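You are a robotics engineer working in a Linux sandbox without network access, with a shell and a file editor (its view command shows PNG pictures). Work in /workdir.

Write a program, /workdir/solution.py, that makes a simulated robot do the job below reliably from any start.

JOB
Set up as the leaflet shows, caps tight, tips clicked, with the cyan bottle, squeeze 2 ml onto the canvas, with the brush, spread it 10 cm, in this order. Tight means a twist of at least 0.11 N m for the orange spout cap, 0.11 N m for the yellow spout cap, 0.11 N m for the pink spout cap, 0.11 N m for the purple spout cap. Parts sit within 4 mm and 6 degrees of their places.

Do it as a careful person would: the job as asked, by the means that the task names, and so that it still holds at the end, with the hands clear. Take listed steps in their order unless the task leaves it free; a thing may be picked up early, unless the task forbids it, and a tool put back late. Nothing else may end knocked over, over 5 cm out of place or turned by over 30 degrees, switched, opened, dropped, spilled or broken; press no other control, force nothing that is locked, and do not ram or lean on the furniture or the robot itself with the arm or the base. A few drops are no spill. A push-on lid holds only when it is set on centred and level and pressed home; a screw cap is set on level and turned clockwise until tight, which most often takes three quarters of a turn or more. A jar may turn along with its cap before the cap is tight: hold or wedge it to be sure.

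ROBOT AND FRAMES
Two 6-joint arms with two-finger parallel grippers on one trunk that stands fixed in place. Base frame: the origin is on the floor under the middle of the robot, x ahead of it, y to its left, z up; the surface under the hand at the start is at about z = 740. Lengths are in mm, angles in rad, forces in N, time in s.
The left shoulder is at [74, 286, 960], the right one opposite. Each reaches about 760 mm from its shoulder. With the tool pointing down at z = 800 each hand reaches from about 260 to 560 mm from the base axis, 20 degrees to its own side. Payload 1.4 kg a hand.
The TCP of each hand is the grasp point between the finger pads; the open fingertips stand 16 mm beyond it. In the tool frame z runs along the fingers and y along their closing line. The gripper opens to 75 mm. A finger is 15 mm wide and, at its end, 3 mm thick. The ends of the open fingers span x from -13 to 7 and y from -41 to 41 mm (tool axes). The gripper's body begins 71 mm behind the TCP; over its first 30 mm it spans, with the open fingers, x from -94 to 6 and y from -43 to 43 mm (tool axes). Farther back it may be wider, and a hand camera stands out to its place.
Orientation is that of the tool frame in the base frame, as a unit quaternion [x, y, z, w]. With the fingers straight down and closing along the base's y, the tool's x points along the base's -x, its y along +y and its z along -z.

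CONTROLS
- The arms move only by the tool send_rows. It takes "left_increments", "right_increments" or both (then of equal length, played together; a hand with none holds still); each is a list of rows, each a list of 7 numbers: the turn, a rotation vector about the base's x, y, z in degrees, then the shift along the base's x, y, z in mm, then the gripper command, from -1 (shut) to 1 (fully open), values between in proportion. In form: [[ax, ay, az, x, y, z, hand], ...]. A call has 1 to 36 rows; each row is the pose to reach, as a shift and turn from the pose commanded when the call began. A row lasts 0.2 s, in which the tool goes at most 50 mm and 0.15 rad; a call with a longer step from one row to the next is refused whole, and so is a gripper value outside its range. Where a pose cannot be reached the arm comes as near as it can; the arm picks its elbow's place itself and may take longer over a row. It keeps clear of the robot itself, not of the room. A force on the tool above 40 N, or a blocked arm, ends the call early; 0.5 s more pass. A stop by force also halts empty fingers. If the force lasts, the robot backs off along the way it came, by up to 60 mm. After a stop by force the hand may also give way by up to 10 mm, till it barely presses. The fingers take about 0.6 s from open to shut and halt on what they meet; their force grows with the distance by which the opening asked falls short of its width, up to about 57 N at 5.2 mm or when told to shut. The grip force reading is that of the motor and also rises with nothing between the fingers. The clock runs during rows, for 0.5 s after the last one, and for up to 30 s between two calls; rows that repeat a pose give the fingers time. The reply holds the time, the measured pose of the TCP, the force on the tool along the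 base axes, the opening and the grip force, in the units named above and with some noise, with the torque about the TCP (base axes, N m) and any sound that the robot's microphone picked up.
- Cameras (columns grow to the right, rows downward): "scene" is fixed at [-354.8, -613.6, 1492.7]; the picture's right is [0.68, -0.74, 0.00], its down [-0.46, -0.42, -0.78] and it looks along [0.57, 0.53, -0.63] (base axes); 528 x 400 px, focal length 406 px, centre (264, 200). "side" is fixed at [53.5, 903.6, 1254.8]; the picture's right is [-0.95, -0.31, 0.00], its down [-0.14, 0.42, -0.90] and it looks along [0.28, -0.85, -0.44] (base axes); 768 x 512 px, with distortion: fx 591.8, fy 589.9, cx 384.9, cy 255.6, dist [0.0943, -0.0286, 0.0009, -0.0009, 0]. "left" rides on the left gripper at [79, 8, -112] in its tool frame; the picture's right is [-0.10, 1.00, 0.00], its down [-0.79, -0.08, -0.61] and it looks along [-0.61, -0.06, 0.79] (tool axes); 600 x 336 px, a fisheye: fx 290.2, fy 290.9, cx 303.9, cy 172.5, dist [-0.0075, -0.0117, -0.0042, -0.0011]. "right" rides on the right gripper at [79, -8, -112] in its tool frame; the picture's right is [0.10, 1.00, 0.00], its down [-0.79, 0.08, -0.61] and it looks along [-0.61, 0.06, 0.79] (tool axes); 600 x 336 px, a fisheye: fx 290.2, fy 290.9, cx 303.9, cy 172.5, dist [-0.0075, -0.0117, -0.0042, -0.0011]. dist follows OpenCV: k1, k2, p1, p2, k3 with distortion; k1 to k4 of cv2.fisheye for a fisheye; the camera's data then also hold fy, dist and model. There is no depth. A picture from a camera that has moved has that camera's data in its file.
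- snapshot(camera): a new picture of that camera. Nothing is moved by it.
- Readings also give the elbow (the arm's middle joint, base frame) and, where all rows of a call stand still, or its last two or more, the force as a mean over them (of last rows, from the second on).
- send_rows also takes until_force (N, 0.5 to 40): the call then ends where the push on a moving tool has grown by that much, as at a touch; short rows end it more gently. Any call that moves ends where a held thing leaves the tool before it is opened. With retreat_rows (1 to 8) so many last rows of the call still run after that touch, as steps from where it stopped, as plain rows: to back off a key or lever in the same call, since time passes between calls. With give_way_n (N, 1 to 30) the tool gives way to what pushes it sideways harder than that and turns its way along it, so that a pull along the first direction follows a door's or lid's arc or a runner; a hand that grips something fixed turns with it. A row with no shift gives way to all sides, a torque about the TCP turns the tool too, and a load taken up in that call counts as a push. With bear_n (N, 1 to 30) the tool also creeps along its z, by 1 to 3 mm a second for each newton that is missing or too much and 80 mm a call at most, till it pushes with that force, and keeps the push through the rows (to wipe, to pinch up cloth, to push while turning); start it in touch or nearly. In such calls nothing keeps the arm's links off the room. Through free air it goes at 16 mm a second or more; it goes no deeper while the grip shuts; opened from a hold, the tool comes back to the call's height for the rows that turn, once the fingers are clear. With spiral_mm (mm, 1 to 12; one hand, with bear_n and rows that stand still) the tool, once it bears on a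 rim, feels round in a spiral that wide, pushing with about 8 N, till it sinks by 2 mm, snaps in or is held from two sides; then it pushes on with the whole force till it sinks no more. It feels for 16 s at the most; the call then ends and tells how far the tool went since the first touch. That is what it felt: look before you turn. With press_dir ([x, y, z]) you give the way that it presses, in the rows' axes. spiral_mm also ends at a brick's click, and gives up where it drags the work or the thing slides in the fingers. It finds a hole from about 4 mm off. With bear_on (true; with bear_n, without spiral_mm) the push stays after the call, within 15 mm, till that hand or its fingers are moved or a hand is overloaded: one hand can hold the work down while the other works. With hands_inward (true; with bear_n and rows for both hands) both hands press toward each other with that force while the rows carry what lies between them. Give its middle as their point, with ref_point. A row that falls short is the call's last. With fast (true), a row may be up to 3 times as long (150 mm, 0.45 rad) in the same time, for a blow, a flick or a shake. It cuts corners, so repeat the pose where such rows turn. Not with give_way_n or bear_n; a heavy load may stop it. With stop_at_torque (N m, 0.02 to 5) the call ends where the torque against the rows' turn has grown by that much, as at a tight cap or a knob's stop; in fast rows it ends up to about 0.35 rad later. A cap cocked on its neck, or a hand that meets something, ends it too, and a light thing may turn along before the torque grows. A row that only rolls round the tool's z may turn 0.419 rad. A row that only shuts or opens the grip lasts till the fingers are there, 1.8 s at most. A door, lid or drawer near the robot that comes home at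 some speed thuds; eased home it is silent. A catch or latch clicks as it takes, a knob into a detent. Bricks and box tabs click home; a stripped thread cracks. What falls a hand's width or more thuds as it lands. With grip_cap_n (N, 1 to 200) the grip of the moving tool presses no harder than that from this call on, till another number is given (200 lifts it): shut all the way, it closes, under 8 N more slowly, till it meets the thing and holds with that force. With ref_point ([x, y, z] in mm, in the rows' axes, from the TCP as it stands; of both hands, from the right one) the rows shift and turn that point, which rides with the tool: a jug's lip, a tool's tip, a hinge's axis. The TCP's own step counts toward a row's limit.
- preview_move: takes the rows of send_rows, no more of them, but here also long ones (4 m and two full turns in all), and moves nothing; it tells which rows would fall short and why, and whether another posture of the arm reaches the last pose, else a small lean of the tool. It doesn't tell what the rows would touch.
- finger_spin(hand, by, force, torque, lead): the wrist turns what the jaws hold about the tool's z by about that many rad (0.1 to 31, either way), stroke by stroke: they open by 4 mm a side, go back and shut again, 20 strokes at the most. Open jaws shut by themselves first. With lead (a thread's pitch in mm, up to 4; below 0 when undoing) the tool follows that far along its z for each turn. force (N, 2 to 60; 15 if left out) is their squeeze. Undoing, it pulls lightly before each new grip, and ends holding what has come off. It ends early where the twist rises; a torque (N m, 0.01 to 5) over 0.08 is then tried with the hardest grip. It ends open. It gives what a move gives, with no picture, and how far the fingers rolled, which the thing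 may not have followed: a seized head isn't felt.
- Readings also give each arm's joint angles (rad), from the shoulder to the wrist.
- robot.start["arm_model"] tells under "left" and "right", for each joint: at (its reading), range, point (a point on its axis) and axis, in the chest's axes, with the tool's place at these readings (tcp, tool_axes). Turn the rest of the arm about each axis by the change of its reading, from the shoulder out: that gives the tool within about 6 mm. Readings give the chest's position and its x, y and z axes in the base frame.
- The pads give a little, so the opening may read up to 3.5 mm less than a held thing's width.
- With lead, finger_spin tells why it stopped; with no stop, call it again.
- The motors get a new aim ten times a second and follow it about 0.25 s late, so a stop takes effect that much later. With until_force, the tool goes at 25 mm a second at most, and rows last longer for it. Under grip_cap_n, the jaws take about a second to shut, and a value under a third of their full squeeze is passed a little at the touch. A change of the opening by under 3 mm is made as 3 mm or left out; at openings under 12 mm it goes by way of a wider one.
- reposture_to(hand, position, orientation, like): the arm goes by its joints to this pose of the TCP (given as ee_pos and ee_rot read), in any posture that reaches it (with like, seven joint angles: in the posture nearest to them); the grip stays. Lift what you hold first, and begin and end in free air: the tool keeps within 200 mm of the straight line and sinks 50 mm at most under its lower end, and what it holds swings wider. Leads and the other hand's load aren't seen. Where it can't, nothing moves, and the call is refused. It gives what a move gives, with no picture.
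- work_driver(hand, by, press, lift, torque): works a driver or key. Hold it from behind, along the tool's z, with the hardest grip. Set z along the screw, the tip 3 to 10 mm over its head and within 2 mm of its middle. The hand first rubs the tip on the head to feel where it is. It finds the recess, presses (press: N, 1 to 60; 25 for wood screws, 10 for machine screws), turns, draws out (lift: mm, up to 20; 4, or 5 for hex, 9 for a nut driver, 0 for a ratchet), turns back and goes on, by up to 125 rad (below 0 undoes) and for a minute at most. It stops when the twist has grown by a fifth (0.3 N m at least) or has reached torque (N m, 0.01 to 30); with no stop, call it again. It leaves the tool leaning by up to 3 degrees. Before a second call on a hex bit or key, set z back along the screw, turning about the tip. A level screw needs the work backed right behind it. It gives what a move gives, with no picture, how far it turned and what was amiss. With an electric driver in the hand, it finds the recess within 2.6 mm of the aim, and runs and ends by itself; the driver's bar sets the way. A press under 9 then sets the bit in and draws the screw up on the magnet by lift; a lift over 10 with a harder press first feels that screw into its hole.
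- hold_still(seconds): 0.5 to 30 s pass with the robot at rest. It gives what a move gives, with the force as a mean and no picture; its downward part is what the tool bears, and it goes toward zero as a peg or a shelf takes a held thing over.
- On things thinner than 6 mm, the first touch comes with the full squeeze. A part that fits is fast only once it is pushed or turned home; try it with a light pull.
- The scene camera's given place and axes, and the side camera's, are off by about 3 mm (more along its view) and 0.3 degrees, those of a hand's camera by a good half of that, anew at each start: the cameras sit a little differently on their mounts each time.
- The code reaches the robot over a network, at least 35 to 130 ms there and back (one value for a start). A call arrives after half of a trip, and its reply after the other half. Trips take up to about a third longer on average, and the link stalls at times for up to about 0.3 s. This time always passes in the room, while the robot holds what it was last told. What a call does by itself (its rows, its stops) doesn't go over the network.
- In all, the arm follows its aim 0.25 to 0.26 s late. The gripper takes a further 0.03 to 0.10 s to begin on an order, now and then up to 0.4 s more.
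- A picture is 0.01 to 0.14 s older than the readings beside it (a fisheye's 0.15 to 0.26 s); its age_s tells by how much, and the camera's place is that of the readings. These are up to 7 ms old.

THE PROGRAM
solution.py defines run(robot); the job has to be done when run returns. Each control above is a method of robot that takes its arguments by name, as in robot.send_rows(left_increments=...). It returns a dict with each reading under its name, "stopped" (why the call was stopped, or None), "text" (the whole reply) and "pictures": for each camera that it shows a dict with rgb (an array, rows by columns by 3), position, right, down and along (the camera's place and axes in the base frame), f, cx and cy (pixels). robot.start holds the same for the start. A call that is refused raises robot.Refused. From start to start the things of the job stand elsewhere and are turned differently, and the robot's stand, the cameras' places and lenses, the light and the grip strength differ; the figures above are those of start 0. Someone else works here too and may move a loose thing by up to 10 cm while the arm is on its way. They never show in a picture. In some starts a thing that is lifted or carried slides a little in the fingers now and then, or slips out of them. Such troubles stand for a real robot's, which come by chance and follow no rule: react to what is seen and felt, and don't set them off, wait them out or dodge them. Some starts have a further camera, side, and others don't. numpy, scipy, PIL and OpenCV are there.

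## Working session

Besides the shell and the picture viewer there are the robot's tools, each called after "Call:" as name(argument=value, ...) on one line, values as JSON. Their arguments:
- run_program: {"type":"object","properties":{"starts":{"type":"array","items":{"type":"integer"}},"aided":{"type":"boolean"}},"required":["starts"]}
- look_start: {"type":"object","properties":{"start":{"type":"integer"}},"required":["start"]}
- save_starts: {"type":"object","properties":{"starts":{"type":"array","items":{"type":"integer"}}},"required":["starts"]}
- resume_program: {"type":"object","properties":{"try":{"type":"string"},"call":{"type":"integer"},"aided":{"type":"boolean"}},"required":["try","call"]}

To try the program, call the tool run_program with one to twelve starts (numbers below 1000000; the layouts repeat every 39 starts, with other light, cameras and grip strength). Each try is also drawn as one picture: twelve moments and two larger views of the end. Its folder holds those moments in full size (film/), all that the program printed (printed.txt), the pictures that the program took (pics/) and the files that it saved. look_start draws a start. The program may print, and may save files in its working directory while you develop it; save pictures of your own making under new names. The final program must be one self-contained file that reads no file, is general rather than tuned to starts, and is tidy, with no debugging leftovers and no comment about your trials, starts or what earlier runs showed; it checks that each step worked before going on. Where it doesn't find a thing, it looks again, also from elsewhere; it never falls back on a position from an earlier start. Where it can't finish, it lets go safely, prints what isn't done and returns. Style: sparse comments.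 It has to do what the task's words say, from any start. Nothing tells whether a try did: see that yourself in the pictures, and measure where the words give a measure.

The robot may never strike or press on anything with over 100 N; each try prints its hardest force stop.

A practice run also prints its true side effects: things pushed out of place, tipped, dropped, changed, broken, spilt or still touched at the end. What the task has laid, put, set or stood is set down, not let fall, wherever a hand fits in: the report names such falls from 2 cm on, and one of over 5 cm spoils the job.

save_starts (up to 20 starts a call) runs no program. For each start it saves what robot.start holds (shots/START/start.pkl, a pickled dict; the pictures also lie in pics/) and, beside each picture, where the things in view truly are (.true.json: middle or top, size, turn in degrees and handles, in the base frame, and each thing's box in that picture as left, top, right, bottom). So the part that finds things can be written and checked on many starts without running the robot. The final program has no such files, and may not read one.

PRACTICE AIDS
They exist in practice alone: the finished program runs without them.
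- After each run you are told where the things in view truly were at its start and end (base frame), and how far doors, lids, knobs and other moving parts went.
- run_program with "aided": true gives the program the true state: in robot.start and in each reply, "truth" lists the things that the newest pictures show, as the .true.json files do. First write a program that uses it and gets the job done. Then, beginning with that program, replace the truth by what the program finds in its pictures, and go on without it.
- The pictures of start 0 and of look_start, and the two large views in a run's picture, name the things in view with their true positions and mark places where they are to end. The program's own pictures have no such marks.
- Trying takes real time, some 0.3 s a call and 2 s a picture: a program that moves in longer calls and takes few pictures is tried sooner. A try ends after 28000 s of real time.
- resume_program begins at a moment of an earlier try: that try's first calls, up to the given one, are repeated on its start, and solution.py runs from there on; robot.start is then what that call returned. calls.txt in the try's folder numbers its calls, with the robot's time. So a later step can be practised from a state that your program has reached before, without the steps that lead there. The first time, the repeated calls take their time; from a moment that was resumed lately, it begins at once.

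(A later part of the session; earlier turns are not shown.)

```bash
cd /workdir/w; cat src/e_world.py
```

```text
# ---------------------------------------------------------------- what is known of the room

PARKED = {"left": np.array([0.35, 0.0, 1.6, 1.25, 0.0, 0.0]), "right": np.array([-0.15, 0.0, 1.6, 1.25, 0.0, 0.0])}
SURVEY = {"left": [(290, 90, 960, -35, -5), (290, 240, 960, -20, -8), (280, 380, 960, 10, -8), (420, 250, 960, -60, 25),
                   (380, 160, 940, -10, 15)],
          "right": [(290, -90, 975, 35, -3), (280, -270, 975, 20, -5), (270, -400, 975, -10, -5), (440, -320, 975, 0, 12),
                    (430, -230, 975, 65, 25), (400, -160, 975, 10, 15)]}


def postures():
    """Many tool poses from the arm's foot, from which to choose one to look from."""
    q = np.random.default_rng(2).uniform((-1.3, -0.6, 0.6, -0.6, -1.1, -1.6), (1.3, 1.3, 2.4, 1.45, 1.1, 1.6), (150000, 6))
    tools = links(q[joint_room(q) > 0.06])[-1]
    return tools[(tools[:, 0, 3] > 130) & (np.abs(tools[:, 2, 3] - 50) < 150) & (tools[:, 2, 2] < -0.3)]


POSTURES = postures()


def crowding(clearance):
    return np.where(clearance > 0, (7 / (np.abs(clearance) + 1.5)) ** 2, np.inf)


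class World:
    """The arms, the things, and the ways of looking at them and of moving among them."""

    def __init__(self, robot):
        self.robot, self.calibration = robot, Calibration()
        self.arms = [Arm(robot, self.calibration, side) for side in FEET]
        self.tray = Thing("tray", "tray")
        self.tray.put(self.calibration.tray())
        self.canvas, self.brush = Thing("canvas", "canvas", "marble"), Thing("brush", "brush", "orange")
        self.cyan, self.cup = Thing("cyan bottle", "squeeze bottle", "teal"), Thing("drip cup", "cup", "hollow")
        self.risers = [Thing("riser", "riser", "sky") for _ in FRAMES]
        self.bottles, self.caps, self.tips = ([Thing(f"{colour} {kind}", kind, colour) for colour in COLOURS]
                                              for kind in ("bottle", "cap", "tip"))
        self.things = [self.canvas, self.brush, *self.risers, self.cyan, *self.bottles, self.cup, *self.caps, *self.tips]
        self.fixtures = [self.tray]
        self.plate = Thing("base plate", "room", pieces=[block((-90, 172), (-445, 445), (790, 862))])
        self.plate.put(np.eye(4))
        self.room = [self.plate]
        self.white = {}

    def other(self, arm):
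        return self.arms[arm is self.arms[0]]

    def solids(self, *without):
        return [thing for thing in self.fixtures + self.things if thing.local is not None
                and not any(thing is left or thing.rides_on(left) for left in without)]

    def standing(self, *without):
        """What may hide a thing in a picture."""
        return ([thing for thing in self.solids(*without) if thing in self.fixtures or not thing.lost]
                + [arm.fingers() for arm in self.arms])

    def on_table(self, place):
        x, y = apply(inverse(self.tray.pose), place)[0, :2]
        return -215 < x < 340 and abs(y) < 700 and not (-80 < x < 175 and abs(y) < 170)

    # Looking

    def look(self, arm):
        """Takes a picture and learns from the tray in it where the camera is."""
        picture = self.robot.snapshot(camera=arm.side)["pictures"][arm.side]
        arm.q = solve_joints(inverse(FEET[arm.side]) @ View.stated_pose(picture) @ inverse(MOUNTS[arm.side]))
        view = View(picture, *self.calibration.expect(arm.side, arm.q, arm.drift))
        view.arm, view.q, view.drift = arm, arm.q, arm.drift
        view.clear &= 1 - view.silhouette(finger_hulls(arm.gap), 3, self.calibration.mount(arm.side))
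        centres, radii = (rows[2 * len(FINGER_BALLS):] for rows in self.other(arm).balls(self.other(arm).q, 0, False))
        for pixel, size in zip(view.project(centres), radii / norm(centres - view.eye) * view.focal[0]):
            cv2.circle(view.clear, tuple(map(int, pixel)), int(1.1 * size) + 2, 0, -1)
        view.white = self.white.get(arm.side, view.white)
        view.placed = self.place_view(view)
        if view.placed:
            arm.trim = self.calibration.trim(arm.side, arm.q, arm.drift, view.pose)
            if arm.side not in self.white and view.balance(apply(self.tray.pose, BARE_TABLE)):
                self.white[arm.side] = view.white
        else:
            view.pose = arm.pose @ self.calibration.mount(arm.side)
            view.doubt = spread(0.7, 0.15)
        DEV.viewed(self, view)  # dev
        return view

    def place_view(self, view):
        """Fits a view to the tray, which may have slid; tells whether that worked."""
        calibration, tray, state = self.calibration, self.tray.pose, (view.arm.side, view.q, view.drift)
        hidden = view.silhouette([hull for thing in self.solids() + [self.other(view.arm).fingers()]
                                  if thing is not self.tray and norm(thing.pose[:2, 3] - view.eye[:2]) < 700 for hull in thing.hulls()], 2)
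        saved = calibration.covariance.copy()
        best = None
        for slide in (0, 4, 50):
            calibration.loosen_tray(slide, slide / 5)
            view.pose, view.doubt = calibration.expect(*state)
            vague = view.doubt.diagonal()[:3].max() > 3 ** 2 or view.doubt.diagonal()[3:].max() > (0.7 * DEG) ** 2
            start = None
            if view.doubt.diagonal()[:3].max() > 12 ** 2 or view.doubt.diagonal()[3:].max() > (1.2 * DEG) ** 2:
                start = nudged(view.pose, search(lambda x: tray_match(view, tray, nudged(view.pose, x), hidden), view.doubt))
            fit = fit_camera(view, tray, start, hidden, (8, 5, 3, 2) if vague else (5, 3, 2))
            if fit is None:
                break
            step = difference(fit[0], view.pose)
            surprise = step @ np.linalg.solve(view.doubt, step)
            DEV.note("tray", slide, fit[3], surprise, step * (1, 1, 1, 57.3, 57.3, 57.3))  # dev
            if fit[3] > (0.7 if slide > 10 else 0.55) and surprise < 25:
                best = fit
                break
        if best is None:
            calibration.covariance = saved
            view.pose, view.doubt = calibration.expect(*state)
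            return False
        view.doubt = np.linalg.inv(np.linalg.inv(view.doubt) + best[1]) + spread(0.15, 0.03)
        view.pose = calibration.learn(*state, *best[:3])
        self.tray.put(calibration.tray())
        return True

    def level_of(self, thing):
        return TABLE + 50 if thing is self.canvas else TABLE

    def seek(self, thing, views, within=np.inf):
        """Searches the views for a thing, near its last place if asked; tells whether it was found."""
        others = self.standing(thing)

        def allowed(place):
            return (self.on_table(place) and (thing.local is None or norm(place - thing.pose[:3, 3]) < within)
                    and all(other.distance(place[None] + (0, 0, 8))[0] > 4 for other in others))

        found = find(thing, views, self.level_of(thing), others, allowed)
        DEV.note("seek", thing.name, found and (round(float(found[0]), 2), found[1][:3, 3]))  # dev
        if found is None or found[0] < thing.convincing:
            return False
        thing.put(found[1])
        thing.doubt, thing.lost = found[2], False
        return True

    def refit(self, thing, view, slide=4.0):
        """Measures a standing thing anew. Gives None if it is out of sight, else whether it is there."""
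        others = self.standing(thing)
        pose, doubt = fit_thing(thing, thing.pose, resting(thing, slide), [view], others)
        score, count = likeness(thing, pose, [view], others)
        DEV.note("refit", thing.name, score, count, difference(pose, thing.pose) * (1, 1, 1, 57.3, 57.3, 57.3), np.sqrt(doubt.diagonal()[:2]))  # dev
        if count < 10:
            return None
        if score < thing.convincing:
            return False
        thing.put(pose, thing.carrier)
        thing.doubt, thing.lost = doubt, False
        return True

    def gauge(self, doubts, views):
        """Measures things together with the cameras; each has its own doubt against what carries it."""
        things = list(doubts)
        owners = things + [view.arm for view in views]
        poses = [thing.pose for thing in things] + [view.pose for view in views]
        chain = np.eye(6 * len(owners)).reshape(len(owners), 6, -1)
        for i, thing in enumerate(things):
            if thing.carrier in owners:
                j = owners.index(thing.carrier)
                chain[i] += lever(poses[i][:3, 3] - poses[j][:3, 3]) @ chain[j]
                if j >= len(things):
                    poses[i] = poses[j] @ inverse(self.calibration.mount(thing.carrier.side)) @ thing.local
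        chain = chain.reshape(6 * len(owners), -1)
        doubt = chain @ block_diag(*doubts.values(), *(view.doubt for view in views)) @ chain.T
        found, covariance = adjust(things, poses[:len(things)], doubt, views, self.standing())
        for i, owner in enumerate(owners): DEV.note("   gauge", getattr(owner, "name", None) or owner.side, difference(found[i], poses[i]) * D6, np.sqrt(covariance.diagonal()[6 * i:6 * i + 6]) * D6)  # dev
        for view, pose in zip(views, found[len(things):]):
            view.pose, view.arm.trim = pose, self.calibration.trim(view.arm.side, view.q, view.drift, pose)
        for thing, pose in zip(things, found):
            thing.put(pose, thing.carrier)
        for view in views: DEV.draw(self, view, "gauge", things)  # dev

    def look_both(self, arm):
        """A view from the other hand and one from this one, both placed against the tray as it is now."""
        first, tray = self.look(self.other(arm)), self.tray.pose
        second = self.look(arm)
        if first.placed:
            first.pose = self.tray.pose @ inverse(tray) @ first.pose
        return [first, second]

    def review(self, view):
        """Checks the loose things in a view and follows those that have been moved."""
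        for thing in self.things:
            if thing.carrier is None and not thing.lost and norm(thing.pose[:3, 3] - view.eye) < 480:
                score, count = likeness(thing, thing.pose, [view], self.standing(thing))
                if count >= 16 and score < 0.6 * thing.convincing and self.refit(thing, view) is False:
                    thing.lost = True
        for thing in self.things:
            if thing.lost:
                self.seek(thing, [view], 140)

    def viewpoints(self, arm, middle, without, floor, across=False):
        """Joint angles from which the hand's camera has a free sight of a place, the best first.

        It looks from above, or else across the other camera's line of sight.
        """
        partner, mount = self.other(arm), self.calibration.mount(arm.side)
        tools = np.vstack([arm.target[None], self.calibration.foot(arm.side) @ POSTURES])
        x, y, z = apply(inverse(tools @ mount), middle)[:, 0].T
        good = (np.abs(x) < 0.8 * z) & (y > -0.42 * z) & (y * z < 0.6 * x ** 2 - 0.25 * z ** 2) & (z > 170)
        good &= tools[:, 2, 3] > floor
        q, eyes, aside = arm.motors(tools[good]), (tools[good] @ mount)[:, :3, 3], (x / z)[good]
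        reach = norm(eyes - middle)
        rays = (middle - eyes) / reach[:, None]
        way = joint_way(q, arm.goal)
        cost = reach / 100 + np.abs(aside) + way / 400 + (way > 5) + 0.25 * (q[:, 4:] ** 2).sum(1)
        if across:
            sight = middle - (partner.pose @ self.calibration.mount(partner.side))[:3, 3]
            cost += 2.5 / (norm(np.cross(rays, sight / norm(sight))) + 0.01) + 4 * (rays[:, 2] + 0.5) ** 2
        else:
            cost += 4 * (1 + rays[:, 2])
        centres, radii = partner.balls(partner.q, partner.gap, False)
        along = (centres - middle) @ rays.T
        gaps = np.sqrt(np.maximum(norm(centres - middle)[:, None] ** 2 - np.minimum(along, 0) ** 2, 0)) - radii[:, None]
        cost += np.interp(gaps.min(0), (-3, 4, 12), (6, 1, 0))
        best = np.argsort(np.where(joint_room(q) > 0.03, cost, np.inf))[:400]
        q, eyes, cost = q[best], eyes[best], cost[best]
        rays, reach = rays[best], reach[best]  # dev
        for other in self.solids(*self.arms, *without):
            for piece in other.pieces:
                cost += 5 * pierces(piece, apply(inverse(other.pose), middle)[0], apply(inverse(other.pose), eyes), 4.0, False)
        roomy = self.clearance(arm, q, 30, partner=across or partner.held is not None) > 20 if len(q) else []
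        DEV.note("   viewpoints", arm.side, across, len(q), np.sum(roomy), np.sort(cost[roomy])[:3], rays[roomy][cost[roomy].argmin()] if np.any(roomy) else "", reach[roomy][cost[roomy].argmin()] if np.any(roomy) else "")  # dev
        return q[roomy][np.argsort(cost[roomy])]

    def look_at(self, arm, thing, floor=TABLE + 185):
        """Looks at a thing from above, with the other hand if this one cannot."""
        for arm in arm, self.other(arm):
            choices = self.viewpoints(arm, apply(thing.pose, thing.middle)[0], (thing,), floor)
            if len(choices):
                break
        else:
            raise Failed(f"the {thing.name} cannot be looked at")
        self.travel(arm, choices[0], 10 if arm.held is None else None)
        view = self.look(arm)
        self.review(view)
        return view

    def watch(self, worker, middle, without, across=True):
        """Brings the free hand's camera to where it sees what the working hand does at a place."""
        arm = self.other(worker)
        choices = self.viewpoints(arm, middle, without, TABLE + 130, across)
        if len(choices):
            self.travel(arm, choices[0], 10, insist=False)
        return len(choices) > 0

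    def survey(self):
        """Calibrates both hands on the tray and finds all things."""
        views = []
        for arm in self.arms:
            self.go(arm, PARKED[arm.side], 10, 0)
        for arm in self.arms:
            for x, y, z, azimuth, tilt in SURVEY[arm.side]:
                self.go(arm, arm.motors(hand_pose((x, y, z), azimuth * DEG, tilt * DEG)))
                views.append(self.look(arm))
            self.go(arm, PARKED[arm.side], rest=0)
        if len(self.white) < 2:
            raise Failed("the tray was not found")
        for view in views:
            view.white, view.cache = self.white[view.arm.side], {}
            view.pose, view.doubt = self.calibration.expect(view.arm.side, view.q, view.drift)
            fit = fit_camera(view, self.tray.pose)
            if fit is not None and fit[3] > 0.55:
                view.pose = fit[0]
        for thing in self.things:
            self.seek(thing, views)
        self.furnish()
        DEV.surveyed(self, views)  # dev

    def furnish(self):
        """Adds the canvas's stand, the wall and the room that the leaflet may take."""
        tray = self.tray.pose
        deepest = max([apply(inverse(tray), thing.pose[:3, 3])[0, 0] for thing in self.things if not thing.lost] + [155])
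        wedges = [Piece([(x + dx, y, TABLE + z) for y in ys for dx, z in ((0, 0), (125, 280), (300, 0), (300, 280))])
                  for x, ys in ((183, (-190, 300)), (deepest + 35, (-360, -190)))]
        behind = Thing("leaflet", "room", pieces=wedges + [block((-300, 500), (-800, -720), (TABLE, 1400))])
        behind.put(tray)
        self.room = [self.plate, behind]
        if not self.canvas.lost:
            stand = Thing("stand", "stand")
            stand.put(self.canvas.pose @ shift(0, 0, -50))
            self.fixtures = [self.tray, stand]

    # Moving

    def clearance(self, arm, q, gap, without=(), load=True, partner=True):
        """The least distance between the arm and the room, for each set of joint angles."""
        centres, radii = arm.balls(q, gap, load)
        above = centres[..., 2] - radii - TABLE
        # The fingertips may go right down to the table.
        above[..., :8] += 12
        least = above.min(-1)
        low, high = centres.min((0, 1)) - 90, centres.max((0, 1)) + 90
        for thing in self.solids(arm, *without) + self.room:
            middle = apply(thing.pose, thing.middle)[0]
            if norm(middle - np.clip(middle, low, high)) < thing.radius:
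                least = np.minimum(least, (thing.distance(centres) - radii).min(-1))
        if partner:
            there, sizes = self.other(arm).balls(self.other(arm).q, self.other(arm).gap)
            apart = cdist(centres.reshape(-1, 3), there[18:]) - sizes[18:]
            least = np.minimum(least, (apart.min(1).reshape(centres.shape[:2]) - radii).min(-1) - 30)
        return least

    def route(self, arm, goal, gap):
        """A short and roomy way in joint space: its cost beyond that of the straight way, and its corners."""
        ends = np.array([arm.goal, goal])
        poses = self.calibration.tool(arm.side, ends)
        upright = arm.held is not None and lean(poses @ arm.held.local).max() < 8 * DEG
        inward = (FEET[arm.side][:3, 3] - poses[:, :3, 3]) * (1, 1, 0)
        inward /= norm(inward)[:, None]
        rng = np.random.default_rng(1)
        lifts = grid((0, 35, 80, 130), (0, 35, 80, 130))
        plain = np.zeros((len(lifts), 2, 3))
        plain[..., 2] = lifts
        varied = rng.uniform(0, 120, (40, 2, 1)) * inward + rng.uniform((-25, -25, 20), (25, 25, 220), (40, 2, 3))
        best = np.inf, None
        for offsets in (plain, varied):
            vias = np.clip(arm.motors(shift(*np.moveaxis(offsets, -1, 0)) @ poses), JOINT_LOW + 0.02, JOINT_HIGH - 0.02)
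            for pair in vias:
                corners = np.vstack([ends[0], pair, ends[1]])
                length = np.r_[0, np.cumsum(joint_way(corners[:-1], corners[1:]) + 1e-6)]
                if length[-1] / 100 > best[0]:
                    continue
                at = np.linspace(0, length[-1], 3 + int(length[-1] / 22))[1:-1]
                q = np.stack([np.interp(at, length, c) for c in corners.T], 1)
                allowance = np.clip(18 - 0.3 * np.minimum(at, length[-1] - at), 0, None)
                cost = length[-1] / 100 + 3 * crowding(self.clearance(arm, q, gap) - 10 + allowance).max()
                if upright:
                    cost += (lean(self.calibration.tool(arm.side, q) @ arm.held.local).max() / (14 * DEG)) ** 4
                if cost < best[0]:
                    best = cost, corners[1:]
            if best[0] < joint_way(*ends) / 100 + 4:
                break
        return best[0] - joint_way(*ends) / 100, best[1]

    def travel(self, arm, goal, opening=None, insist=True, rest=1):
        """Takes an arm to joint angles. With `insist`, the other arm is parked if it is in the way."""
        if joint_way(arm.goal, goal) < 5:
            return
        other, gap = self.other(arm), max(arm.gap, opening or 0)
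        insist = insist and other.held is None and joint_way(other.goal, PARKED[other.side]) > 20
        crowded = insist and self.clearance(arm, goal[None], gap, [self.tray, *self.things])[0] < 25
        cost, corners = (np.inf, None) if crowded else self.route(arm, goal, gap)
        if insist and cost > 6:
            self.travel(other, PARKED[other.side], insist=False, rest=0)
            cost, corners = self.route(arm, goal, gap)
        if corners is None:
            raise Failed("no free way for the arm")
        self.go(arm, corners, opening, rest)

    def go(self, arm, corners, opening=None, rest=1):
        arm.trim = np.zeros(6)
        if not arm.follow(corners, 40.0 if arm.held is None else 30.0, opening=opening, rest=rest):
            raise Failed("the arm was stopped on its way")
```

```bash
cd /workdir/w; cat src/f_hands.py
```

```text
# ---------------------------------------------------------------- picking up and setting down

# Width between the fingers, height of their lowest corner, squeeze, weight.
GRIPS = {"riser": (35.5, 46.0, 25.0, 0.1), "bottle": (23.6, 97.0, 30.0, 1.0), "cap": (32.0, 2.5, 30.0, 0.0),
         "tip": (13.0, 8.0, 200.0, 0.0), "cup": (47.5, 42.0, 6.0, 0.1), "squeeze bottle": (45.0, 52.0, 2.0, 1.0),
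         "canvas": (18.0, 0.0, 200.0, 1.0), "brush": (17.5, 1.5, 200.0, 0.2)}
TILTS = np.array([-16, -8, 0, 8, 16, 24, 31, 37, 42, 46, 50, 55, 60, 66, 72]) * DEG
RISE = 32.0


def holds_of(thing, tilts=TILTS):
    """Tool poses in a thing's frame, one for each tilt."""
    height = GRIPS[thing.kind][1] + 5.5 * (np.abs(np.sin(tilts)) + np.cos(tilts))
    return hand_pose(np.outer(height, (0, 0, 1)), 0.0, tilts) @ shift(0, 0, -11)


def spins_of(thing):
    return turn("z", np.arange(thing.fold) * 2 * np.pi / thing.fold)


def clear_of(thing, tool, share=1.0):
    """Where the open hand comes from and goes back to: above the thing, or behind it if it is taken from the side."""
    if thing.kind in ("squeeze bottle", "canvas"):
        return tool @ shift(0, 0, -48 * share)
    return shift(0, 0, RISE * share) @ tool


class Site:
    """Where a thing is to go: a pose on a carrier, entered from above by some depth and maybe pressed home."""

    def __init__(self, carrier, local, depth=0.0, snap=False, keyed=False):
        self.carrier, self.local, self.depth, self.snap, self.keyed = carrier, local, depth, snap, keyed

    @property
    def pose(self):
        return self.local if self.carrier is None else self.carrier.pose @ self.local


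class Hands(World):
    """Takes things from place to place."""

    # Planning

    def rate_way(self, arm, tools, gap, without, load=False):
        """The cost of going through tool poses; their first axis runs along the way."""
        q = arm.motors(tools)
        room = joint_room(q).min(0)
        good, cost = room > 0.0, np.full(room.shape, np.inf)
        if good.any():
            clearance = self.clearance(arm, q[:, good].reshape(-1, 6), gap, without, load, False)
            cost[good] = (crowding(clearance.reshape(len(q), -1).min(0) - 1) + (0.12 / (room[good] + 0.02)) ** 2
                          + 0.25 * (q[0, good, 4:] ** 2).sum(-1))
        return cost

    def rate(self, arm, thing, site, holds):
        """The cost of working on a thing at a site, for each hold and each spin of the thing."""
        tools = site.pose @ spins_of(thing) @ holds[:, None]
        way = np.array([tools, clear_of(thing, tools, 0.7), shift(0, 0, RISE + site.depth) @ tools])
        return self.rate_way(arm, way, GRIPS[thing.kind][0] + 14, (thing,)) + (np.pi - lean(tools)) ** 2

    def spots(self, thing, count):
        """Free places on the table that both arms can reach."""
        places = apply(self.tray.pose, grid(np.arange(-170, 130, 30), np.arange(-390, 391, 30), [TABLE]))
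        free = np.min([other.distance(places + (0, 0, height)) for other in self.solids(thing) + self.room for height in (8, 50)], 0)
        reach = np.max([norm(places[:, :2] - foot[:2, 3]) for foot in FEET.values()], 0)
        cost = crowding((free - 28) / 3) + (reach / 480) ** 6
        chosen = []
        while len(chosen) < count and np.isfinite(cost.min()):
            chosen.append(places[cost.argmin()])
            cost[norm(places - chosen[-1]) < 55] = np.inf
        return chosen

    def leg(self, thing, start, end):
        """The best way for one arm to take a thing from site to site: (cost, arm, hold)."""
        holds, best = holds_of(thing), (np.inf, None, None)
        for arm in self.arms:
            there = self.rate(arm, thing, end, holds).min(1)
            if there.min() < best[0]:
                cost = self.rate(arm, thing, start, holds) + there[:, None]
                tilt, spin = np.unravel_index(cost.argmin(), cost.shape)
                if cost.min() < best[0]:
                    best = cost.min(), arm, spins_of(thing)[spin] @ holds[tilt]
        return best

    def plan(self, thing, site):
        """The next move of a thing toward its site, straight or by way of a stop: (cost, arm, hold, site)."""
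        start = Site(None, thing.pose)
        best = *self.leg(thing, start, site), site
        for place in self.spots(thing, 5) if best[0] > 10 else ():
            for angle in (0, 30, 60) if thing.fold == 4 else (0,):
                stop = Site(None, shift(*place) @ turn("z", angle * DEG))
                cost, arm, hold = self.leg(thing, start, stop)
                if cost + 6 < best[0]:
                    cost += 6 + self.leg(thing, stop, site)[0]
                    best = (cost, arm, hold, stop) if cost < best[0] else best
        DEV.note("plan", thing.name, best[0], best[1] and best[1].side, "direct" if best[3] is site else best[3].pose[:2, 3], best[1] and 180 - lean(best[2]) / DEG)  # dev
        return best

    # Measuring

    def in_hand(self, arm, slide):
        """The doubt of a held thing, which can slide and swing between the pads."""
        axes = np.kron(np.eye(2), arm.pose[:3, :3]) @ lever(arm.held.local[:3, 3] - (0, 0, 11))
        return axes @ spread((slide, 0.7, slide), (0.4, slide, 0.4)) @ axes.T

    def stack(self, thing):
        """The doubts of a thing in the rack and of those under it, the lowest first."""
        if thing is None or thing is self.tray:
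            return {}
        own = spread((1.2, 1.2, 0.3), (0.1, 0.1, 0.01)) if thing.carrier is self.tray else spread(0.2, (0.2, 0.2, 0.01))
        return {**self.stack(thing.carrier), thing: own}

    def measure(self, arm, site, watched, slide):
        """Measures how the held thing lies in the hand and where it is against its site."""
        thing = arm.held
        views = self.look_both(arm) if watched else [self.look(arm)]
        self.gauge({**self.stack(site.carrier), thing: self.in_hand(arm, slide)}, views)
        score, count = likeness(thing, thing.pose, views, self.standing())
        DEV.note("measured", thing.name, score, count, difference(thing.pose, site.pose)[:3], "lean", lean(thing.pose) / DEG)  # dev

    # Acting

    def pick(self, arm, thing, hold):
        width, _, squeeze, weight = GRIPS[thing.kind]
        self.travel(arm, arm.motors(clear_of(thing, thing.pose @ hold)), width + 14)
        view = self.look(arm)
        there = self.refit(thing, view, max(1.5, np.sqrt(thing.doubt[:2, :2].trace())))
        DEV.draw(self, view, "pick", [thing])  # dev
        if there is False:
            thing.lost = True
            raise Failed(f"the {thing.name} is no longer there")
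        tool = thing.pose @ hold
        arm.settle(clear_of(thing, tool, 0.19))
        arm.glide(clear_of(thing, tool, -0.07), 4.0)
        DEV.note("at grasp", difference(tool, arm.pose)[:3])  # dev
        arm.grip(0, squeeze)
        if abs(arm.gap - width + 1) > 4:
            arm.grip(width + 14)
            arm.glide(clear_of(thing, arm.target))
            thing.lost = True
            raise Failed(f"the fingers missed the {thing.name}")
        offset, thing.former = (inverse(tool) @ arm.pose)[:3, 3], thing.pose
        arm.take(thing, shift(-offset[0], 0, -offset[2]) @ inverse(hold))
        arm.glide(shift(0, 0, RISE) @ arm.target, force=(0, 0, weight))

    def bring(self, arm, site):
        """Carries the held thing above its site; gives the tool's pose as a function of the thing's place there."""
        thing = arm.held
        cost = self.rate(arm, thing, site, inverse(thing.local)[None])[0, :1 if site.keyed else None]
        if np.isinf(cost.min()):
            raise Failed(f"the {thing.name} cannot be brought to its place")
        spin = spins_of(thing)[cost.argmin()]

        def tool(height, x=0.0, y=0.0):
            return shift(x, y, height) @ site.pose @ spin @ inverse(thing.local)

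        self.travel(arm, arm.motors(tool(site.depth + 24)))
        return tool

    def line_up(self, arm, site, tool, watched):
        for _ in range(4):
            arm.settle(tool(site.depth + 6))
            self.measure(arm, site, watched, 1.0)
            if norm(difference(arm.pose, tool(0))[:2]) < (1.3 if site.snap else 1.8):
                break

    def enter(self, arm, site, tool, radius):
        """Lowers the held thing lightly into the site, circling if a radius is given; tells whether it went in."""
        row = np.arange(22 if radius else 12)
        height = np.interp(row, (1, 9), (site.depth + 5, max(site.depth - 12, -3)))
        circle = np.interp(row, (5, 10, 16, 20), (0, 0.6, 1, 0)) * radius * np.exp(0.9j * row)
        arm.wiggle(arm.motors(tool(height, circle.real, circle.imag)), np.interp(row, (0, len(row) - 4, len(row)), (1.2, 1.3, 0.4)))
        height = difference(arm.pose, tool(0))[2]
        DEV.note("entered", radius, difference(arm.pose, tool(0))[:3])  # dev
        return height < max(site.depth - 7, site.depth / 2)

    def click(self, arm, site, tool):
        """Slips a push fit on and presses it home; tells whether it was heard to snap."""
        arm.wiggle(arm.motors(tool(np.linspace(site.depth + 5, site.depth - 4, 10))), np.linspace(1.4, 0.6, 10))
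        DEV.note("slipped on", difference(arm.pose, tool(0)) * D6)  # dev
        DEV.both(self, arm, "slipped on")  # dev
        start = site.depth - 4
        for press in 13, 19:
            loads = press * np.r_[np.linspace(0, 1, 8)[1:], 1, np.linspace(1, 0, 6)[1:]]
            heights = start * np.interp(np.arange(len(loads)), (0, 6), (0.9, 0)) - loads / 8
            arm.play(arm.motors(tool(heights)), force=np.outer(loads, (0, 0, -1)), rest=1)
            start = difference(arm.pose, tool(0))[2]
            DEV.note("pressed", press, difference(arm.pose, tool(0)) * D6)  # dev
            DEV.both(self, arm, "pressed")  # dev
            if "snap" in arm.heard or start > site.depth - 2.5:
                break
        return "snap" in arm.heard

    def release(self, arm, pose, carrier):
        thing, arm.held = arm.held, None
        thing.put(pose, carrier)
        thing.doubt = resting(thing, 2.0)
        arm.grip(GRIPS[thing.kind][0] + 12)
        arm.bias = arm.bare_bias
        arm.glide(clear_of(thing, arm.target), force=np.zeros(3))

    def set_down(self, arm, site):
        thing = arm.held
        tool = self.bring(arm, site)
        watched = site.depth > 0 and self.watch(arm, site.pose[:3, 3] + (0, 0, site.depth + 18), (site.carrier,))
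        self.measure(arm, site, watched, 2.0)
        for radius in (0, 1.8, 3.0, 4.0) if site.depth else ():
            self.line_up(arm, site, tool, watched)
            if self.click(arm, site, tool) if site.snap else self.enter(arm, site, tool, radius):
                break
            arm.glide(tool(site.depth + 8))
        else:
            if site.depth:
                raise Failed(f"the {thing.name} does not go into its place")
            arm.settle(tool(6))
        arm.glide(tool(-3), 5.0, force=(0, 0, -1), rest=1)
        DEV.note("down", difference(arm.pose, tool(0)) * D6)  # dev
        self.calibration.loosen_tray(0.5, 0.1)
        pose = thing.pose
        place = site.pose[:3, 3] if site.depth else (*pose[:2, 3], site.pose[2, 3])
        self.release(arm, shift(*place) @ turn("z", heading(pose)), site.carrier)
        if watched:
            views = self.look_both(arm)
            self.gauge({**self.stack(site.carrier), thing: spread((1.5, 1.5, 2.5), (1.5, 1.5, 3 if thing.fold < 5 else 0.01))}, views)
            DEV.note("PLACED", thing.name, likeness(thing, thing.pose, views, self.standing()), difference(thing.pose, site.pose) * D6)  # dev
            thing.put(shift(*thing.pose[:2, 3], site.pose[2, 3]) @ turn("z", heading(thing.pose)), site.carrier)

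    def hunt(self, thing):
        if thing.local is None or not self.seek(thing, [self.look_at(self.nearest(thing), thing)], 140):
            raise Failed(f"the {thing.name} was not found")

    def nearest(self, thing):
        return min(self.arms, key=lambda arm: norm(FEET[arm.side][:3, 3] - thing.pose[:3, 3]))

    def locate(self, thing, accuracy):
        """Makes sure of a loose thing's place."""
        if not thing.lost and thing.doubt[:2, :2].trace() > accuracy ** 2:
            thing.lost = self.refit(thing, self.look_at(self.nearest(thing), thing)) is False
        if thing.lost:
            self.hunt(thing)

    def move(self, thing, site):
        for _ in range(6):
            try:
                self.locate(thing, 1.0 if thing.kind == "tip" else 2.0)
                _, arm, hold, end = self.plan(thing, site)
                if arm is None:
                    raise Failed(f"the {thing.name} cannot be reached")
                self.pick(arm, thing, hold)
            except Failed as trouble:
                DEV.note("TROUBLE", trouble)  # dev
                continue
            self.set_down(arm, end)
            if end is site:
                return
        raise Failed(f"the {thing.name} is not in its place")
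```

```bash
cd /workdir/w; cat src/g_job.py src/h_paint.py
```

```text
# ---------------------------------------------------------------- the job

CAP_START, CAP_SEAT, PITCH = 103.3, 97.3, 3.0
CANVAS_LEVEL = MAT + 60.5


def canvas_holds():
    """Level tool poses in the canvas's frame that pinch its edge."""
    edges = [(side * 65, y, 90 + side * 90) for y in np.arange(-112, 113, 16) for side in (1, -1)]
    edges += [(x, side * 125, -90 * side) for x in np.arange(-48, 49, 8) for side in (1, -1)]
    x, y, azimuth, roll = np.array([(x, y, azimuth + swing, roll) for x, y, azimuth in edges
                                    for swing in range(-55, 56, 5) for roll in (90, -90)]).T
    return hand_pose(np.c_[x, y, np.full(len(x), 8.6)], azimuth * DEG, np.pi / 2) @ turn("z", roll * DEG)


def dipped(tool, angle, pivot=None):
    """Points a level tool downward by an angle, about the middle of its pads or another pivot."""
    pivot = apply(tool, (0, 0, 8))[..., 0, :] if pivot is None else pivot
    return swung(tool, pivot, np.cross((0, 0, 1), tool[..., :3, 2]) * np.asarray(angle)[..., None])


class Job(Hands):
    def place_risers(self):
        waiting = list(self.risers)
        for x, y in FRAMES:
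            site = Site(self.tray, shift(x, y, MAT), 5.0)
            riser = min(waiting, key=lambda riser: self.leg(riser, Site(None, riser.pose), site)[0])
            self.move(riser, site)
            waiting.remove(riser)

    def least_dip(self, arm, pose, holds):
        """For each hold on the canvas, how far the hand must point downward to reach it, and at what further cost."""
        dips, costs = np.full((2, len(holds)), np.inf)
        for dip in np.array([0, 3, 5, 7, 10, 13, 16, 20, 24, 28]) * DEG:
            left = np.isinf(dips)
            tools = dipped(pose @ holds[left], dip)
            cost = self.rate_way(arm, np.array([tools, clear_of(self.canvas, tools), shift(0, 0, 35) @ tools]), 36, (self.canvas,))
            dips[left], costs[left] = np.where(cost < 9, dip, np.inf), cost
        return dips, costs

    def place_canvas(self):
        canvas, arm, allowance = self.canvas, self.arms[0], np.zeros(2)
        self.refit(canvas, self.look_at(arm, canvas, TABLE + 230))
        for _ in range(4):
            self.lay_canvas(arm, Site(self.tray, shift(*allowance, CANVAS_LEVEL)))
            if norm(canvas.local[:2, 3]) < 2.6 and abs(heading(canvas.local)) < 2 * DEG:
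                return
            allowance = np.clip(allowance - 0.7 * canvas.local[:2, 3], -6, 6)
        raise Failed("the canvas does not lie in its place")

    def lay_canvas(self, arm, site):
        canvas = self.canvas
        holds = canvas_holds()
        body = np.vstack([HAND_BALLS, np.r_[MOUNTS[arm.side][:3, 3], 18]])
        holds = holds[(canvas.distance(apply(holds, body[:, :3]), np.eye(4)) - body[:, 3]).min(1) > 10]
        end_dips, end_costs = self.least_dip(arm, site.pose, holds)
        holds, end_dips, end_costs = (rows[np.isfinite(end_dips)] for rows in (holds, end_dips, end_costs))
        dips, costs = self.least_dip(arm, canvas.pose, holds)
        best = (costs + end_costs + (0.4 * dips + end_dips) / DEG).argmin()
        hold, dip, end_dip = holds[best], dips[best], end_dips[best]
        DEV.note("canvas hold", hold[:2, 3], np.arctan2(hold[1, 2], hold[0, 2]) / DEG, hold[2, 1], dip / DEG, end_dip / DEG, costs[best], end_costs[best])  # dev

        tool = dipped(canvas.pose @ hold, dip)
        self.travel(arm, arm.motors(clear_of(canvas, tool)), 44)
        DEV.draw(self, self.look(arm), "canvas pick", [canvas])  # dev
        arm.settle(clear_of(canvas, tool, 0.6))
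        arm.wiggle(arm.motors(tool @ shift(0, 0, np.linspace(-24, 0, 8))), np.linspace(1.3, 0.6, 8))
        DEV.note("at grasp", difference(tool, arm.pose) * D6)  # dev
        DEV.draw(self, self.look(arm), "canvas pick", [canvas])  # dev
        arm.grip(0, 200)
        DEV.note("gripped", difference(tool, arm.pose) * D6)  # dev
        rest = canvas.pose[2, 3]
        arm.take(canvas, inverse(hold))
        sunk = rest - apply(arm.target @ canvas.local, canvas.points)[:, 2].min()
        arm.glide(shift(0, 0, sunk + 25) @ arm.target, force=(0, 0, GRIPS["canvas"][3]))

        def level():
            """A canvas that is let down from a slant slides a little away from the hand."""
            tool = site.pose @ inverse(canvas.local)
            return shift(*tool[:2, 2] * -9 * end_dip) @ tool

        corners = apply(self.tray.pose, grid((-58, 58), (-121, 121), [CANVAS_LEVEL]))
        pivot = corners[(corners @ level()[:3, 2]).argmax()]
        self.travel(arm, arm.motors(shift(0, 0, 30) @ dipped(level(), end_dip, pivot)))
        self.watch(arm, apply(canvas.pose, canvas.middle)[0], (), False)
        self.measure(arm, site, True, 3.0)
        for _ in range(3):
            tool = shift(0, 0, 8) @ dipped(level(), end_dip, pivot)
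            arm.settle(tool)
            self.measure(arm, site, True, 1.0)
            miss = difference(arm.pose, shift(0, 0, 8) @ dipped(level(), end_dip, pivot))
            DEV.note("canvas miss", miss * D6)  # dev
            if norm(miss[:2]) < 1.5:
                break
        arm.wiggle(arm.motors(shift(0, 0, np.linspace(7, -2, 7)) @ dipped(level(), end_dip, pivot)), np.linspace(1.2, 0.6, 7))
        DEV.note("touched", difference(arm.pose, dipped(level(), end_dip, pivot)) * D6)  # dev
        DEV.draw(self, self.look(self.other(arm)), "touched", [canvas])  # dev
        share = np.linspace(0, 1, 11)[1:]
        tools = dipped(dipped(level(), end_dip * (1 - share), pivot) , end_dip * share)
        arm.held, arm.bias = None, arm.bare_bias
        arm.play(arm.motors(tools), np.interp(share, (0, 0.3, 0.6, 1), (13, 21, 27, 36)), np.zeros(3), rest=1)
        canvas.put(site.pose, self.tray)
        DEV.draw(self, self.look(self.other(arm)), "lowered", [canvas])  # dev
        arm.glide(clear_of(canvas, arm.target), 8.0)
        view = self.look(self.other(arm))
        self.gauge({canvas: spread((3, 3, 0.5), (0.3, 0.3, 2))}, [view])
        canvas.local = shift(*canvas.local[:2, 3], CANVAS_LEVEL) @ turn("z", heading(canvas.local))
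        DEV.note("PLACED canvas", difference(canvas.local, shift(0, 0, CANVAS_LEVEL)) * D6)  # dev

    def place_bottle(self, k):
        self.move(self.bottles[k], Site(self.tray, shift(*HOLES[k], MAT), RACK_TOP - MAT))

    def sweep(self, cap):
        """The best arm and hold for turning a cap, and the angles between which the hand can swing about it."""
        holds, best = holds_of(cap), (-np.inf,)
        seat = Site(cap.carrier, shift(0, 0, CAP_SEAT), -12)
        for arm in self.arms:
            for hold, tilt, free in zip(holds, TILTS, self.rate(arm, cap, seat, holds) < 9):
                for first in np.flatnonzero(free & ~np.roll(free, 1)):
                    span = 10 * (np.roll(free, -first).argmin() - 1)
                    merit = np.log(min(span, 170) + 1) - 1.5 * tilt ** 2
                    if merit > best[0]:
                        best = merit, arm, hold, 10 * first * DEG, (10 * first + span) * DEG
        if len(best) < 2 or best[3] == best[4]:
            raise Failed(f"the {cap.name} cannot be turned")
        DEV.note("sweep", best[1].side, 180 - lean(best[2]) / DEG, best[3] / DEG, best[4] / DEG)  # dev
        return best[1:]

    def cap_height(self, arm, cap):
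        self.gauge({**self.stack(cap.carrier), cap: spread((0.3, 0.3, 2.5), (0.5, 0.5, 0.01))}, [self.look(arm)])
        cap.local = shift(0, 0, cap.local[2, 3])
        DEV.note("cap height", cap.local[2, 3])  # dev
        return cap.local[2, 3]

    def stroke(self, arm, tool, start, end, press, hard):
        """Grips the cap, turns it while pressing the bottle down so that it stays, lets go and swings back."""
        count = int(np.ceil(abs(end - start) / 0.11))
        if hard:
            angles, loads = np.linspace(start, end, 11), np.interp(np.arange(11), (0, 2, 6, 7, 10), (0, 0.5, 1, 1, 0))
        else:
            angles, loads = np.r_[start, start, np.linspace(start, end, count + 1), end, end], np.r_[0, 0.6, np.ones(count + 1), 0.4, 0]
        back = end + (start - end) * ramp(abs(end - start), 0.125)
        openings = np.r_[np.zeros(len(angles) + 1), np.full(len(back) + 1, 45)]
        angles, loads = np.r_[angles, end, end, back], press * np.r_[loads, np.zeros(len(back) + 2)]
        if not arm.play(arm.motors(tool(angles, -loads / 6)), openings, np.outer(loads, (0, 0, -1)), grip_cap_n=200):
            arm.grip(45)
            arm.glide(tool(start, 1), 24.0)
            arm.settle(tool(start, 1))

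    def screw(self, cap):
        arm, hold, low, high = self.sweep(cap)
        base = cap.carrier.pose

        def tool(angle, height=0.0):
            return shift(*cap.pose[:3, 3]) @ shift(0, 0, height) @ turn("z", heading(base) + angle) @ hold

        self.travel(arm, arm.motors(tool(high, 24)), 45)
        self.look(arm)
        arm.settle(tool(high, 1))
        for _ in range(4):
            needed = (self.cap_height(arm, cap) - CAP_SEAT) / PITCH * 2 * np.pi
            if needed < 0.8:
                break
            for _ in range(int(np.ceil(min(needed + 0.8, 8) / (high - low)))):
                self.stroke(arm, tool, high, low, 8, False)
                cap.local = shift(0, 0, max(cap.local[2, 3] - PITCH * (high - low) / (2 * np.pi), CAP_SEAT))
            self.calibration.loosen_tray(1.0, 0.2)
        DEV.truth(self, cap)  # dev
        middle, half = (low + high) / 2, min((high - low) / 2, 22 * DEG)
        arm.play(arm.motors(tool(np.linspace(high, middle + half, 2 + int((high - middle - half) / 0.12)))))
        DEV.torque(self, arm, tool, middle + half, middle - half)  # dev
        give = norm(difference(*links(arm.goal + np.array([arm.windup(arm.goal, np.array([0, 0, -1.0])), np.zeros(6)]))[-1])[:3])
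        DEV.note("give", give)  # dev
        for _ in range(3):
            self.stroke(arm, tool, middle + half, middle - half, min(24, 195 / give), True)
            DEV.truth(self, cap)  # dev
        self.cap_height(arm, cap)
        cap.local = shift(0, 0, CAP_SEAT)
        arm.glide(tool(middle + half, RISE))

    def fit_cap(self, k):
        self.move(self.caps[k], Site(self.bottles[k], shift(0, 0, CAP_START), 110 - CAP_START))
        DEV.save(self, f"cap_on{k}")  # dev
        self.screw(self.caps[k])

    def fit_tip(self, k):
        self.move(self.tips[k], Site(self.caps[k], shift(0, 0, 29.5), 10.5, snap=True))

    def place_cup(self):
        self.move(self.cup, Site(self.tray, shift(*HOLES[4], MAT), RACK_TOP - MAT))


# ---------------------------------------------------------------- painting

NOZZLE, BRISTLES = shift(0, 0, -158), shift(-122, 0, -2)
CANVAS_TOP = CANVAS_LEVEL + 17.6
DOSE, STROKE = 2.4, 140.0
CELL = 0.5


def paint_patch(view, surface, halves, place, hiders):
    """The cells of a level surface that the patch of cyan paint nearest to a place on it covers."""
    xs, ys = (np.arange(-half, half, CELL) for half in halves)
    cells = grid(xs, ys, [1.0]).reshape(len(xs), len(ys), 3)
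    pixels = view.project(apply(surface, cells))
    shown = view.sample(view.clear * (1 - view.silhouette([hull for thing in hiders for hull in thing.hulls()], 3)), pixels, False) > 0
    labels, count = ndimage.label(ndimage.binary_opening((view.sample(view.layer("teal"), pixels) > 0.5) & shown, iterations=3))
    if count == 0:
        return np.zeros((0, 3))
    nearness = np.exp(-(norm(cells[..., :2] - place[:2]) / 25) ** 2)
    patch = labels == 1 + ndimage.sum(nearness, labels, np.arange(count) + 1).argmax()
    around = ndimage.binary_dilation(patch, iterations=8) & shown
    red = view.sample(view.layer("colour")[..., 0].copy(), pixels)
    edge = (np.median(red[patch]) + np.median(red[ndimage.binary_dilation(around, iterations=4) & ~around])) / 2
    patch = ndimage.binary_fill_holes(around & (red < edge) | ndimage.binary_erosion(patch, iterations=3))
    DEV.patch(view, pixels, patch)  # dev
    return cells[patch]


def volume_of(cells):
    """A blob of this paint grows thicker as it grows wider."""
    return 7.3e-4 * (len(cells) * CELL ** 2) ** 1.25


class Painter(Job):
    def plan_squeeze(self, place):
        """The best way to hold the cyan bottle's nozzle over a place: (cost, arm, hold, the bottle's pose there)."""
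        azimuth, dip, spin = grid(np.arange(0, 360, 15), (30, 40, 50, 60), np.arange(0, 360, 15)).T * DEG
        poses = shift(*place + (0, 0, 32)) @ turn("z", azimuth) @ turn("y", np.pi / 2 + dip) @ turn("z", spin) @ NOZZLE
        arm, holds, best = self.nearest(self.cyan), holds_of(self.cyan, TILTS[TILTS > 44 * DEG]), (np.inf,)
        for hold, costs in zip(holds, self.rate(arm, self.cyan, Site(None, self.cyan.pose), holds)):
            there = self.rate_way(arm, (poses @ hold)[None], 45, (self.cyan,)) + 8 * (np.pi / 2 - dip) ** 2
            if costs.min() + there.min() < best[0]:
                spin = spins_of(self.cyan)[costs.argmin()]
                best = costs.min() + there.min(), arm, spin @ hold, poses[there.argmin()] @ inverse(spin), dip[there.argmin()] / DEG
        return best

    def plan_stroke(self, start, end):
        """The best way to drag the bristles from start to end: (cost, arm, hold, the brush's slant)."""
        azimuth, pitch = grid(np.arange(0, 360, 12), (22, 30, 40)).T * DEG
        slants = turn("z", azimuth) @ turn("y", pitch) @ BRISTLES
        trailing = np.c_[np.cos(azimuth), np.sin(azimuth)] @ (start - end)[:2] / norm(start - end)
        way = shift(*np.array([start, (start + end) / 2, end, start + (0, 0, 30), end + (0, 0, 30)]).T)[:, None] @ slants
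        holds = holds_of(self.brush, TILTS[:-3])
        holds, best = np.vstack([holds, turn("z", np.pi) @ holds]), (np.inf,)
        for arm in self.arms:
            for hold, cost in zip(holds, self.rate(arm, self.brush, Site(None, self.brush.pose), holds)[:, 0]):
                if cost < best[0]:
                    there = self.rate_way(arm, way @ hold, 18, (self.brush,)) + (np.pi - lean(slants @ hold)) ** 2
                    there += np.where(trailing > -0.1, 3 * (1 - trailing) ** 2, np.inf) + 6 * (pitch - 35 * DEG) ** 2
                    if cost + there.min() < best[0]:
                        best = cost + there.min(), arm, hold, slants[there.argmin()]
        return best

    def plan_painting(self):
        """Where on the canvas the paint is to go, and where the stroke is to end."""
        options = []
        for side in 1, -1:
            ends = np.array([(-15, side * 65, 17.6), (-15, side * (65 - STROKE), 17.6)])
            start, end = apply(self.canvas.pose, ends)
            a, b = self.plan_squeeze(start), self.plan_stroke(start, end)
            DEV.note("painting", side, a[0], a[-1], b[0], *([b[1].side, 180 - lean(b[2]) / DEG, heading(b[3]) / DEG, lean(b[3]) / DEG, 180 - lean(b[3] @ b[2]) / DEG] if len(b) > 1 else []))  # dev
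            options.append((a[0] + b[0], ends))
        return min(options, key=lambda option: option[0])[1]

    def dose(self, arm, surface, halves, spot):
        """Squeezes in short pulses till the blob is big enough; gives its cells."""
        squeeze, volume = 8.0, 0.0
        for _ in range(16):
            arm.grip(0, squeeze)
            arm.send(np.tile(np.r_[arm.aim, 0], (4, 1)), grip_cap_n=GRIPS["squeeze bottle"][2])
            cells = paint_patch(self.look(self.other(arm)), surface, halves, spot, [self.cyan, arm.fingers()])
            gain, volume = volume_of(cells) - volume, volume_of(cells)
            DEV.note("DOSE", squeeze, "area", len(cells) * CELL ** 2, "volume", volume, cells.mean(0) if len(cells) else "")  # dev
            if volume > DOSE - 0.15:
                return cells
            squeeze += 1.0 * (gain < 0.15)
        raise Failed("too little paint came out")

    def squeeze_paint(self):
        self.locate(self.cyan, 2.0)
        self.spot, self.stroke_end = self.plan_painting()
        place = apply(self.canvas.pose, self.spot)[0]
        _, arm, hold, pose, _ = self.plan_squeeze(place)
        self.pick(arm, self.cyan, hold)
        home = Site(None, self.cyan.former, keyed=True)
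        self.travel(arm, arm.motors(pose @ inverse(self.cyan.local)))
        self.watch(arm, place, (self.canvas,), False)
        DEV.draw(self, self.look(self.other(arm)), "before", [self.cyan])  # dev
        cells = self.dose(arm, self.canvas.pose @ shift(0, 0, 17.6), (60, 123), self.spot)
        self.spot = np.r_[cells.mean(0)[:2], 17.6]
        self.set_down(arm, home)

    def spread_paint(self):
        brush = self.brush
        self.locate(brush, 2.0)
        way = (self.stroke_end - self.spot) * (0, 1, 0)
        way /= norm(way)
        start, end = apply(self.canvas.pose, [self.spot - 18 * way, self.spot + STROKE * way])
        _, arm, hold, slant = self.plan_stroke(start, end)
        self.pick(arm, brush, hold)
        home = Site(None, brush.former, keyed=True)

        def tool(share, height):
            return shift(0, 0, height) @ shift(*(start + np.multiply.outer(share, end - start)).T) @ slant @ inverse(brush.local)

        self.travel(arm, arm.motors(tool(0, 30)))
        self.watch(arm, apply(self.canvas.pose, (0, 0, 18))[0], (self.canvas,), False)
        for depth in 2, 5:
            self.measure(arm, Site(None, np.eye(4)), True, 2.0)
            arm.settle(tool(0, 10))
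            shares = np.r_[np.zeros(4), np.linspace(0, 1, 25)]
            arm.wiggle(arm.motors(tool(shares, np.interp(np.arange(29), (0, 3), (7, -depth)))), np.full(29, 1.0))
            DEV.both(self, arm, "stroked", [brush])  # dev
            arm.glide(tool(1, 30))
            self.travel(arm, arm.motors(tool(0, 30)))
            view = self.look(self.other(arm))
            cells = paint_patch(view, self.canvas.pose @ shift(0, 0, 17.6), (60, 123), self.spot, [brush, arm.fingers()])
            self.gauge({self.canvas: spread((3, 3, 0.1), (0.1, 0.1, 2))}, [view])
            DEV.note("SMEAR", ((cells - self.spot) @ way).max() if len(cells) else 0, "canvas", self.canvas.local[:2, 3])  # dev
        self.set_down(arm, home)
```

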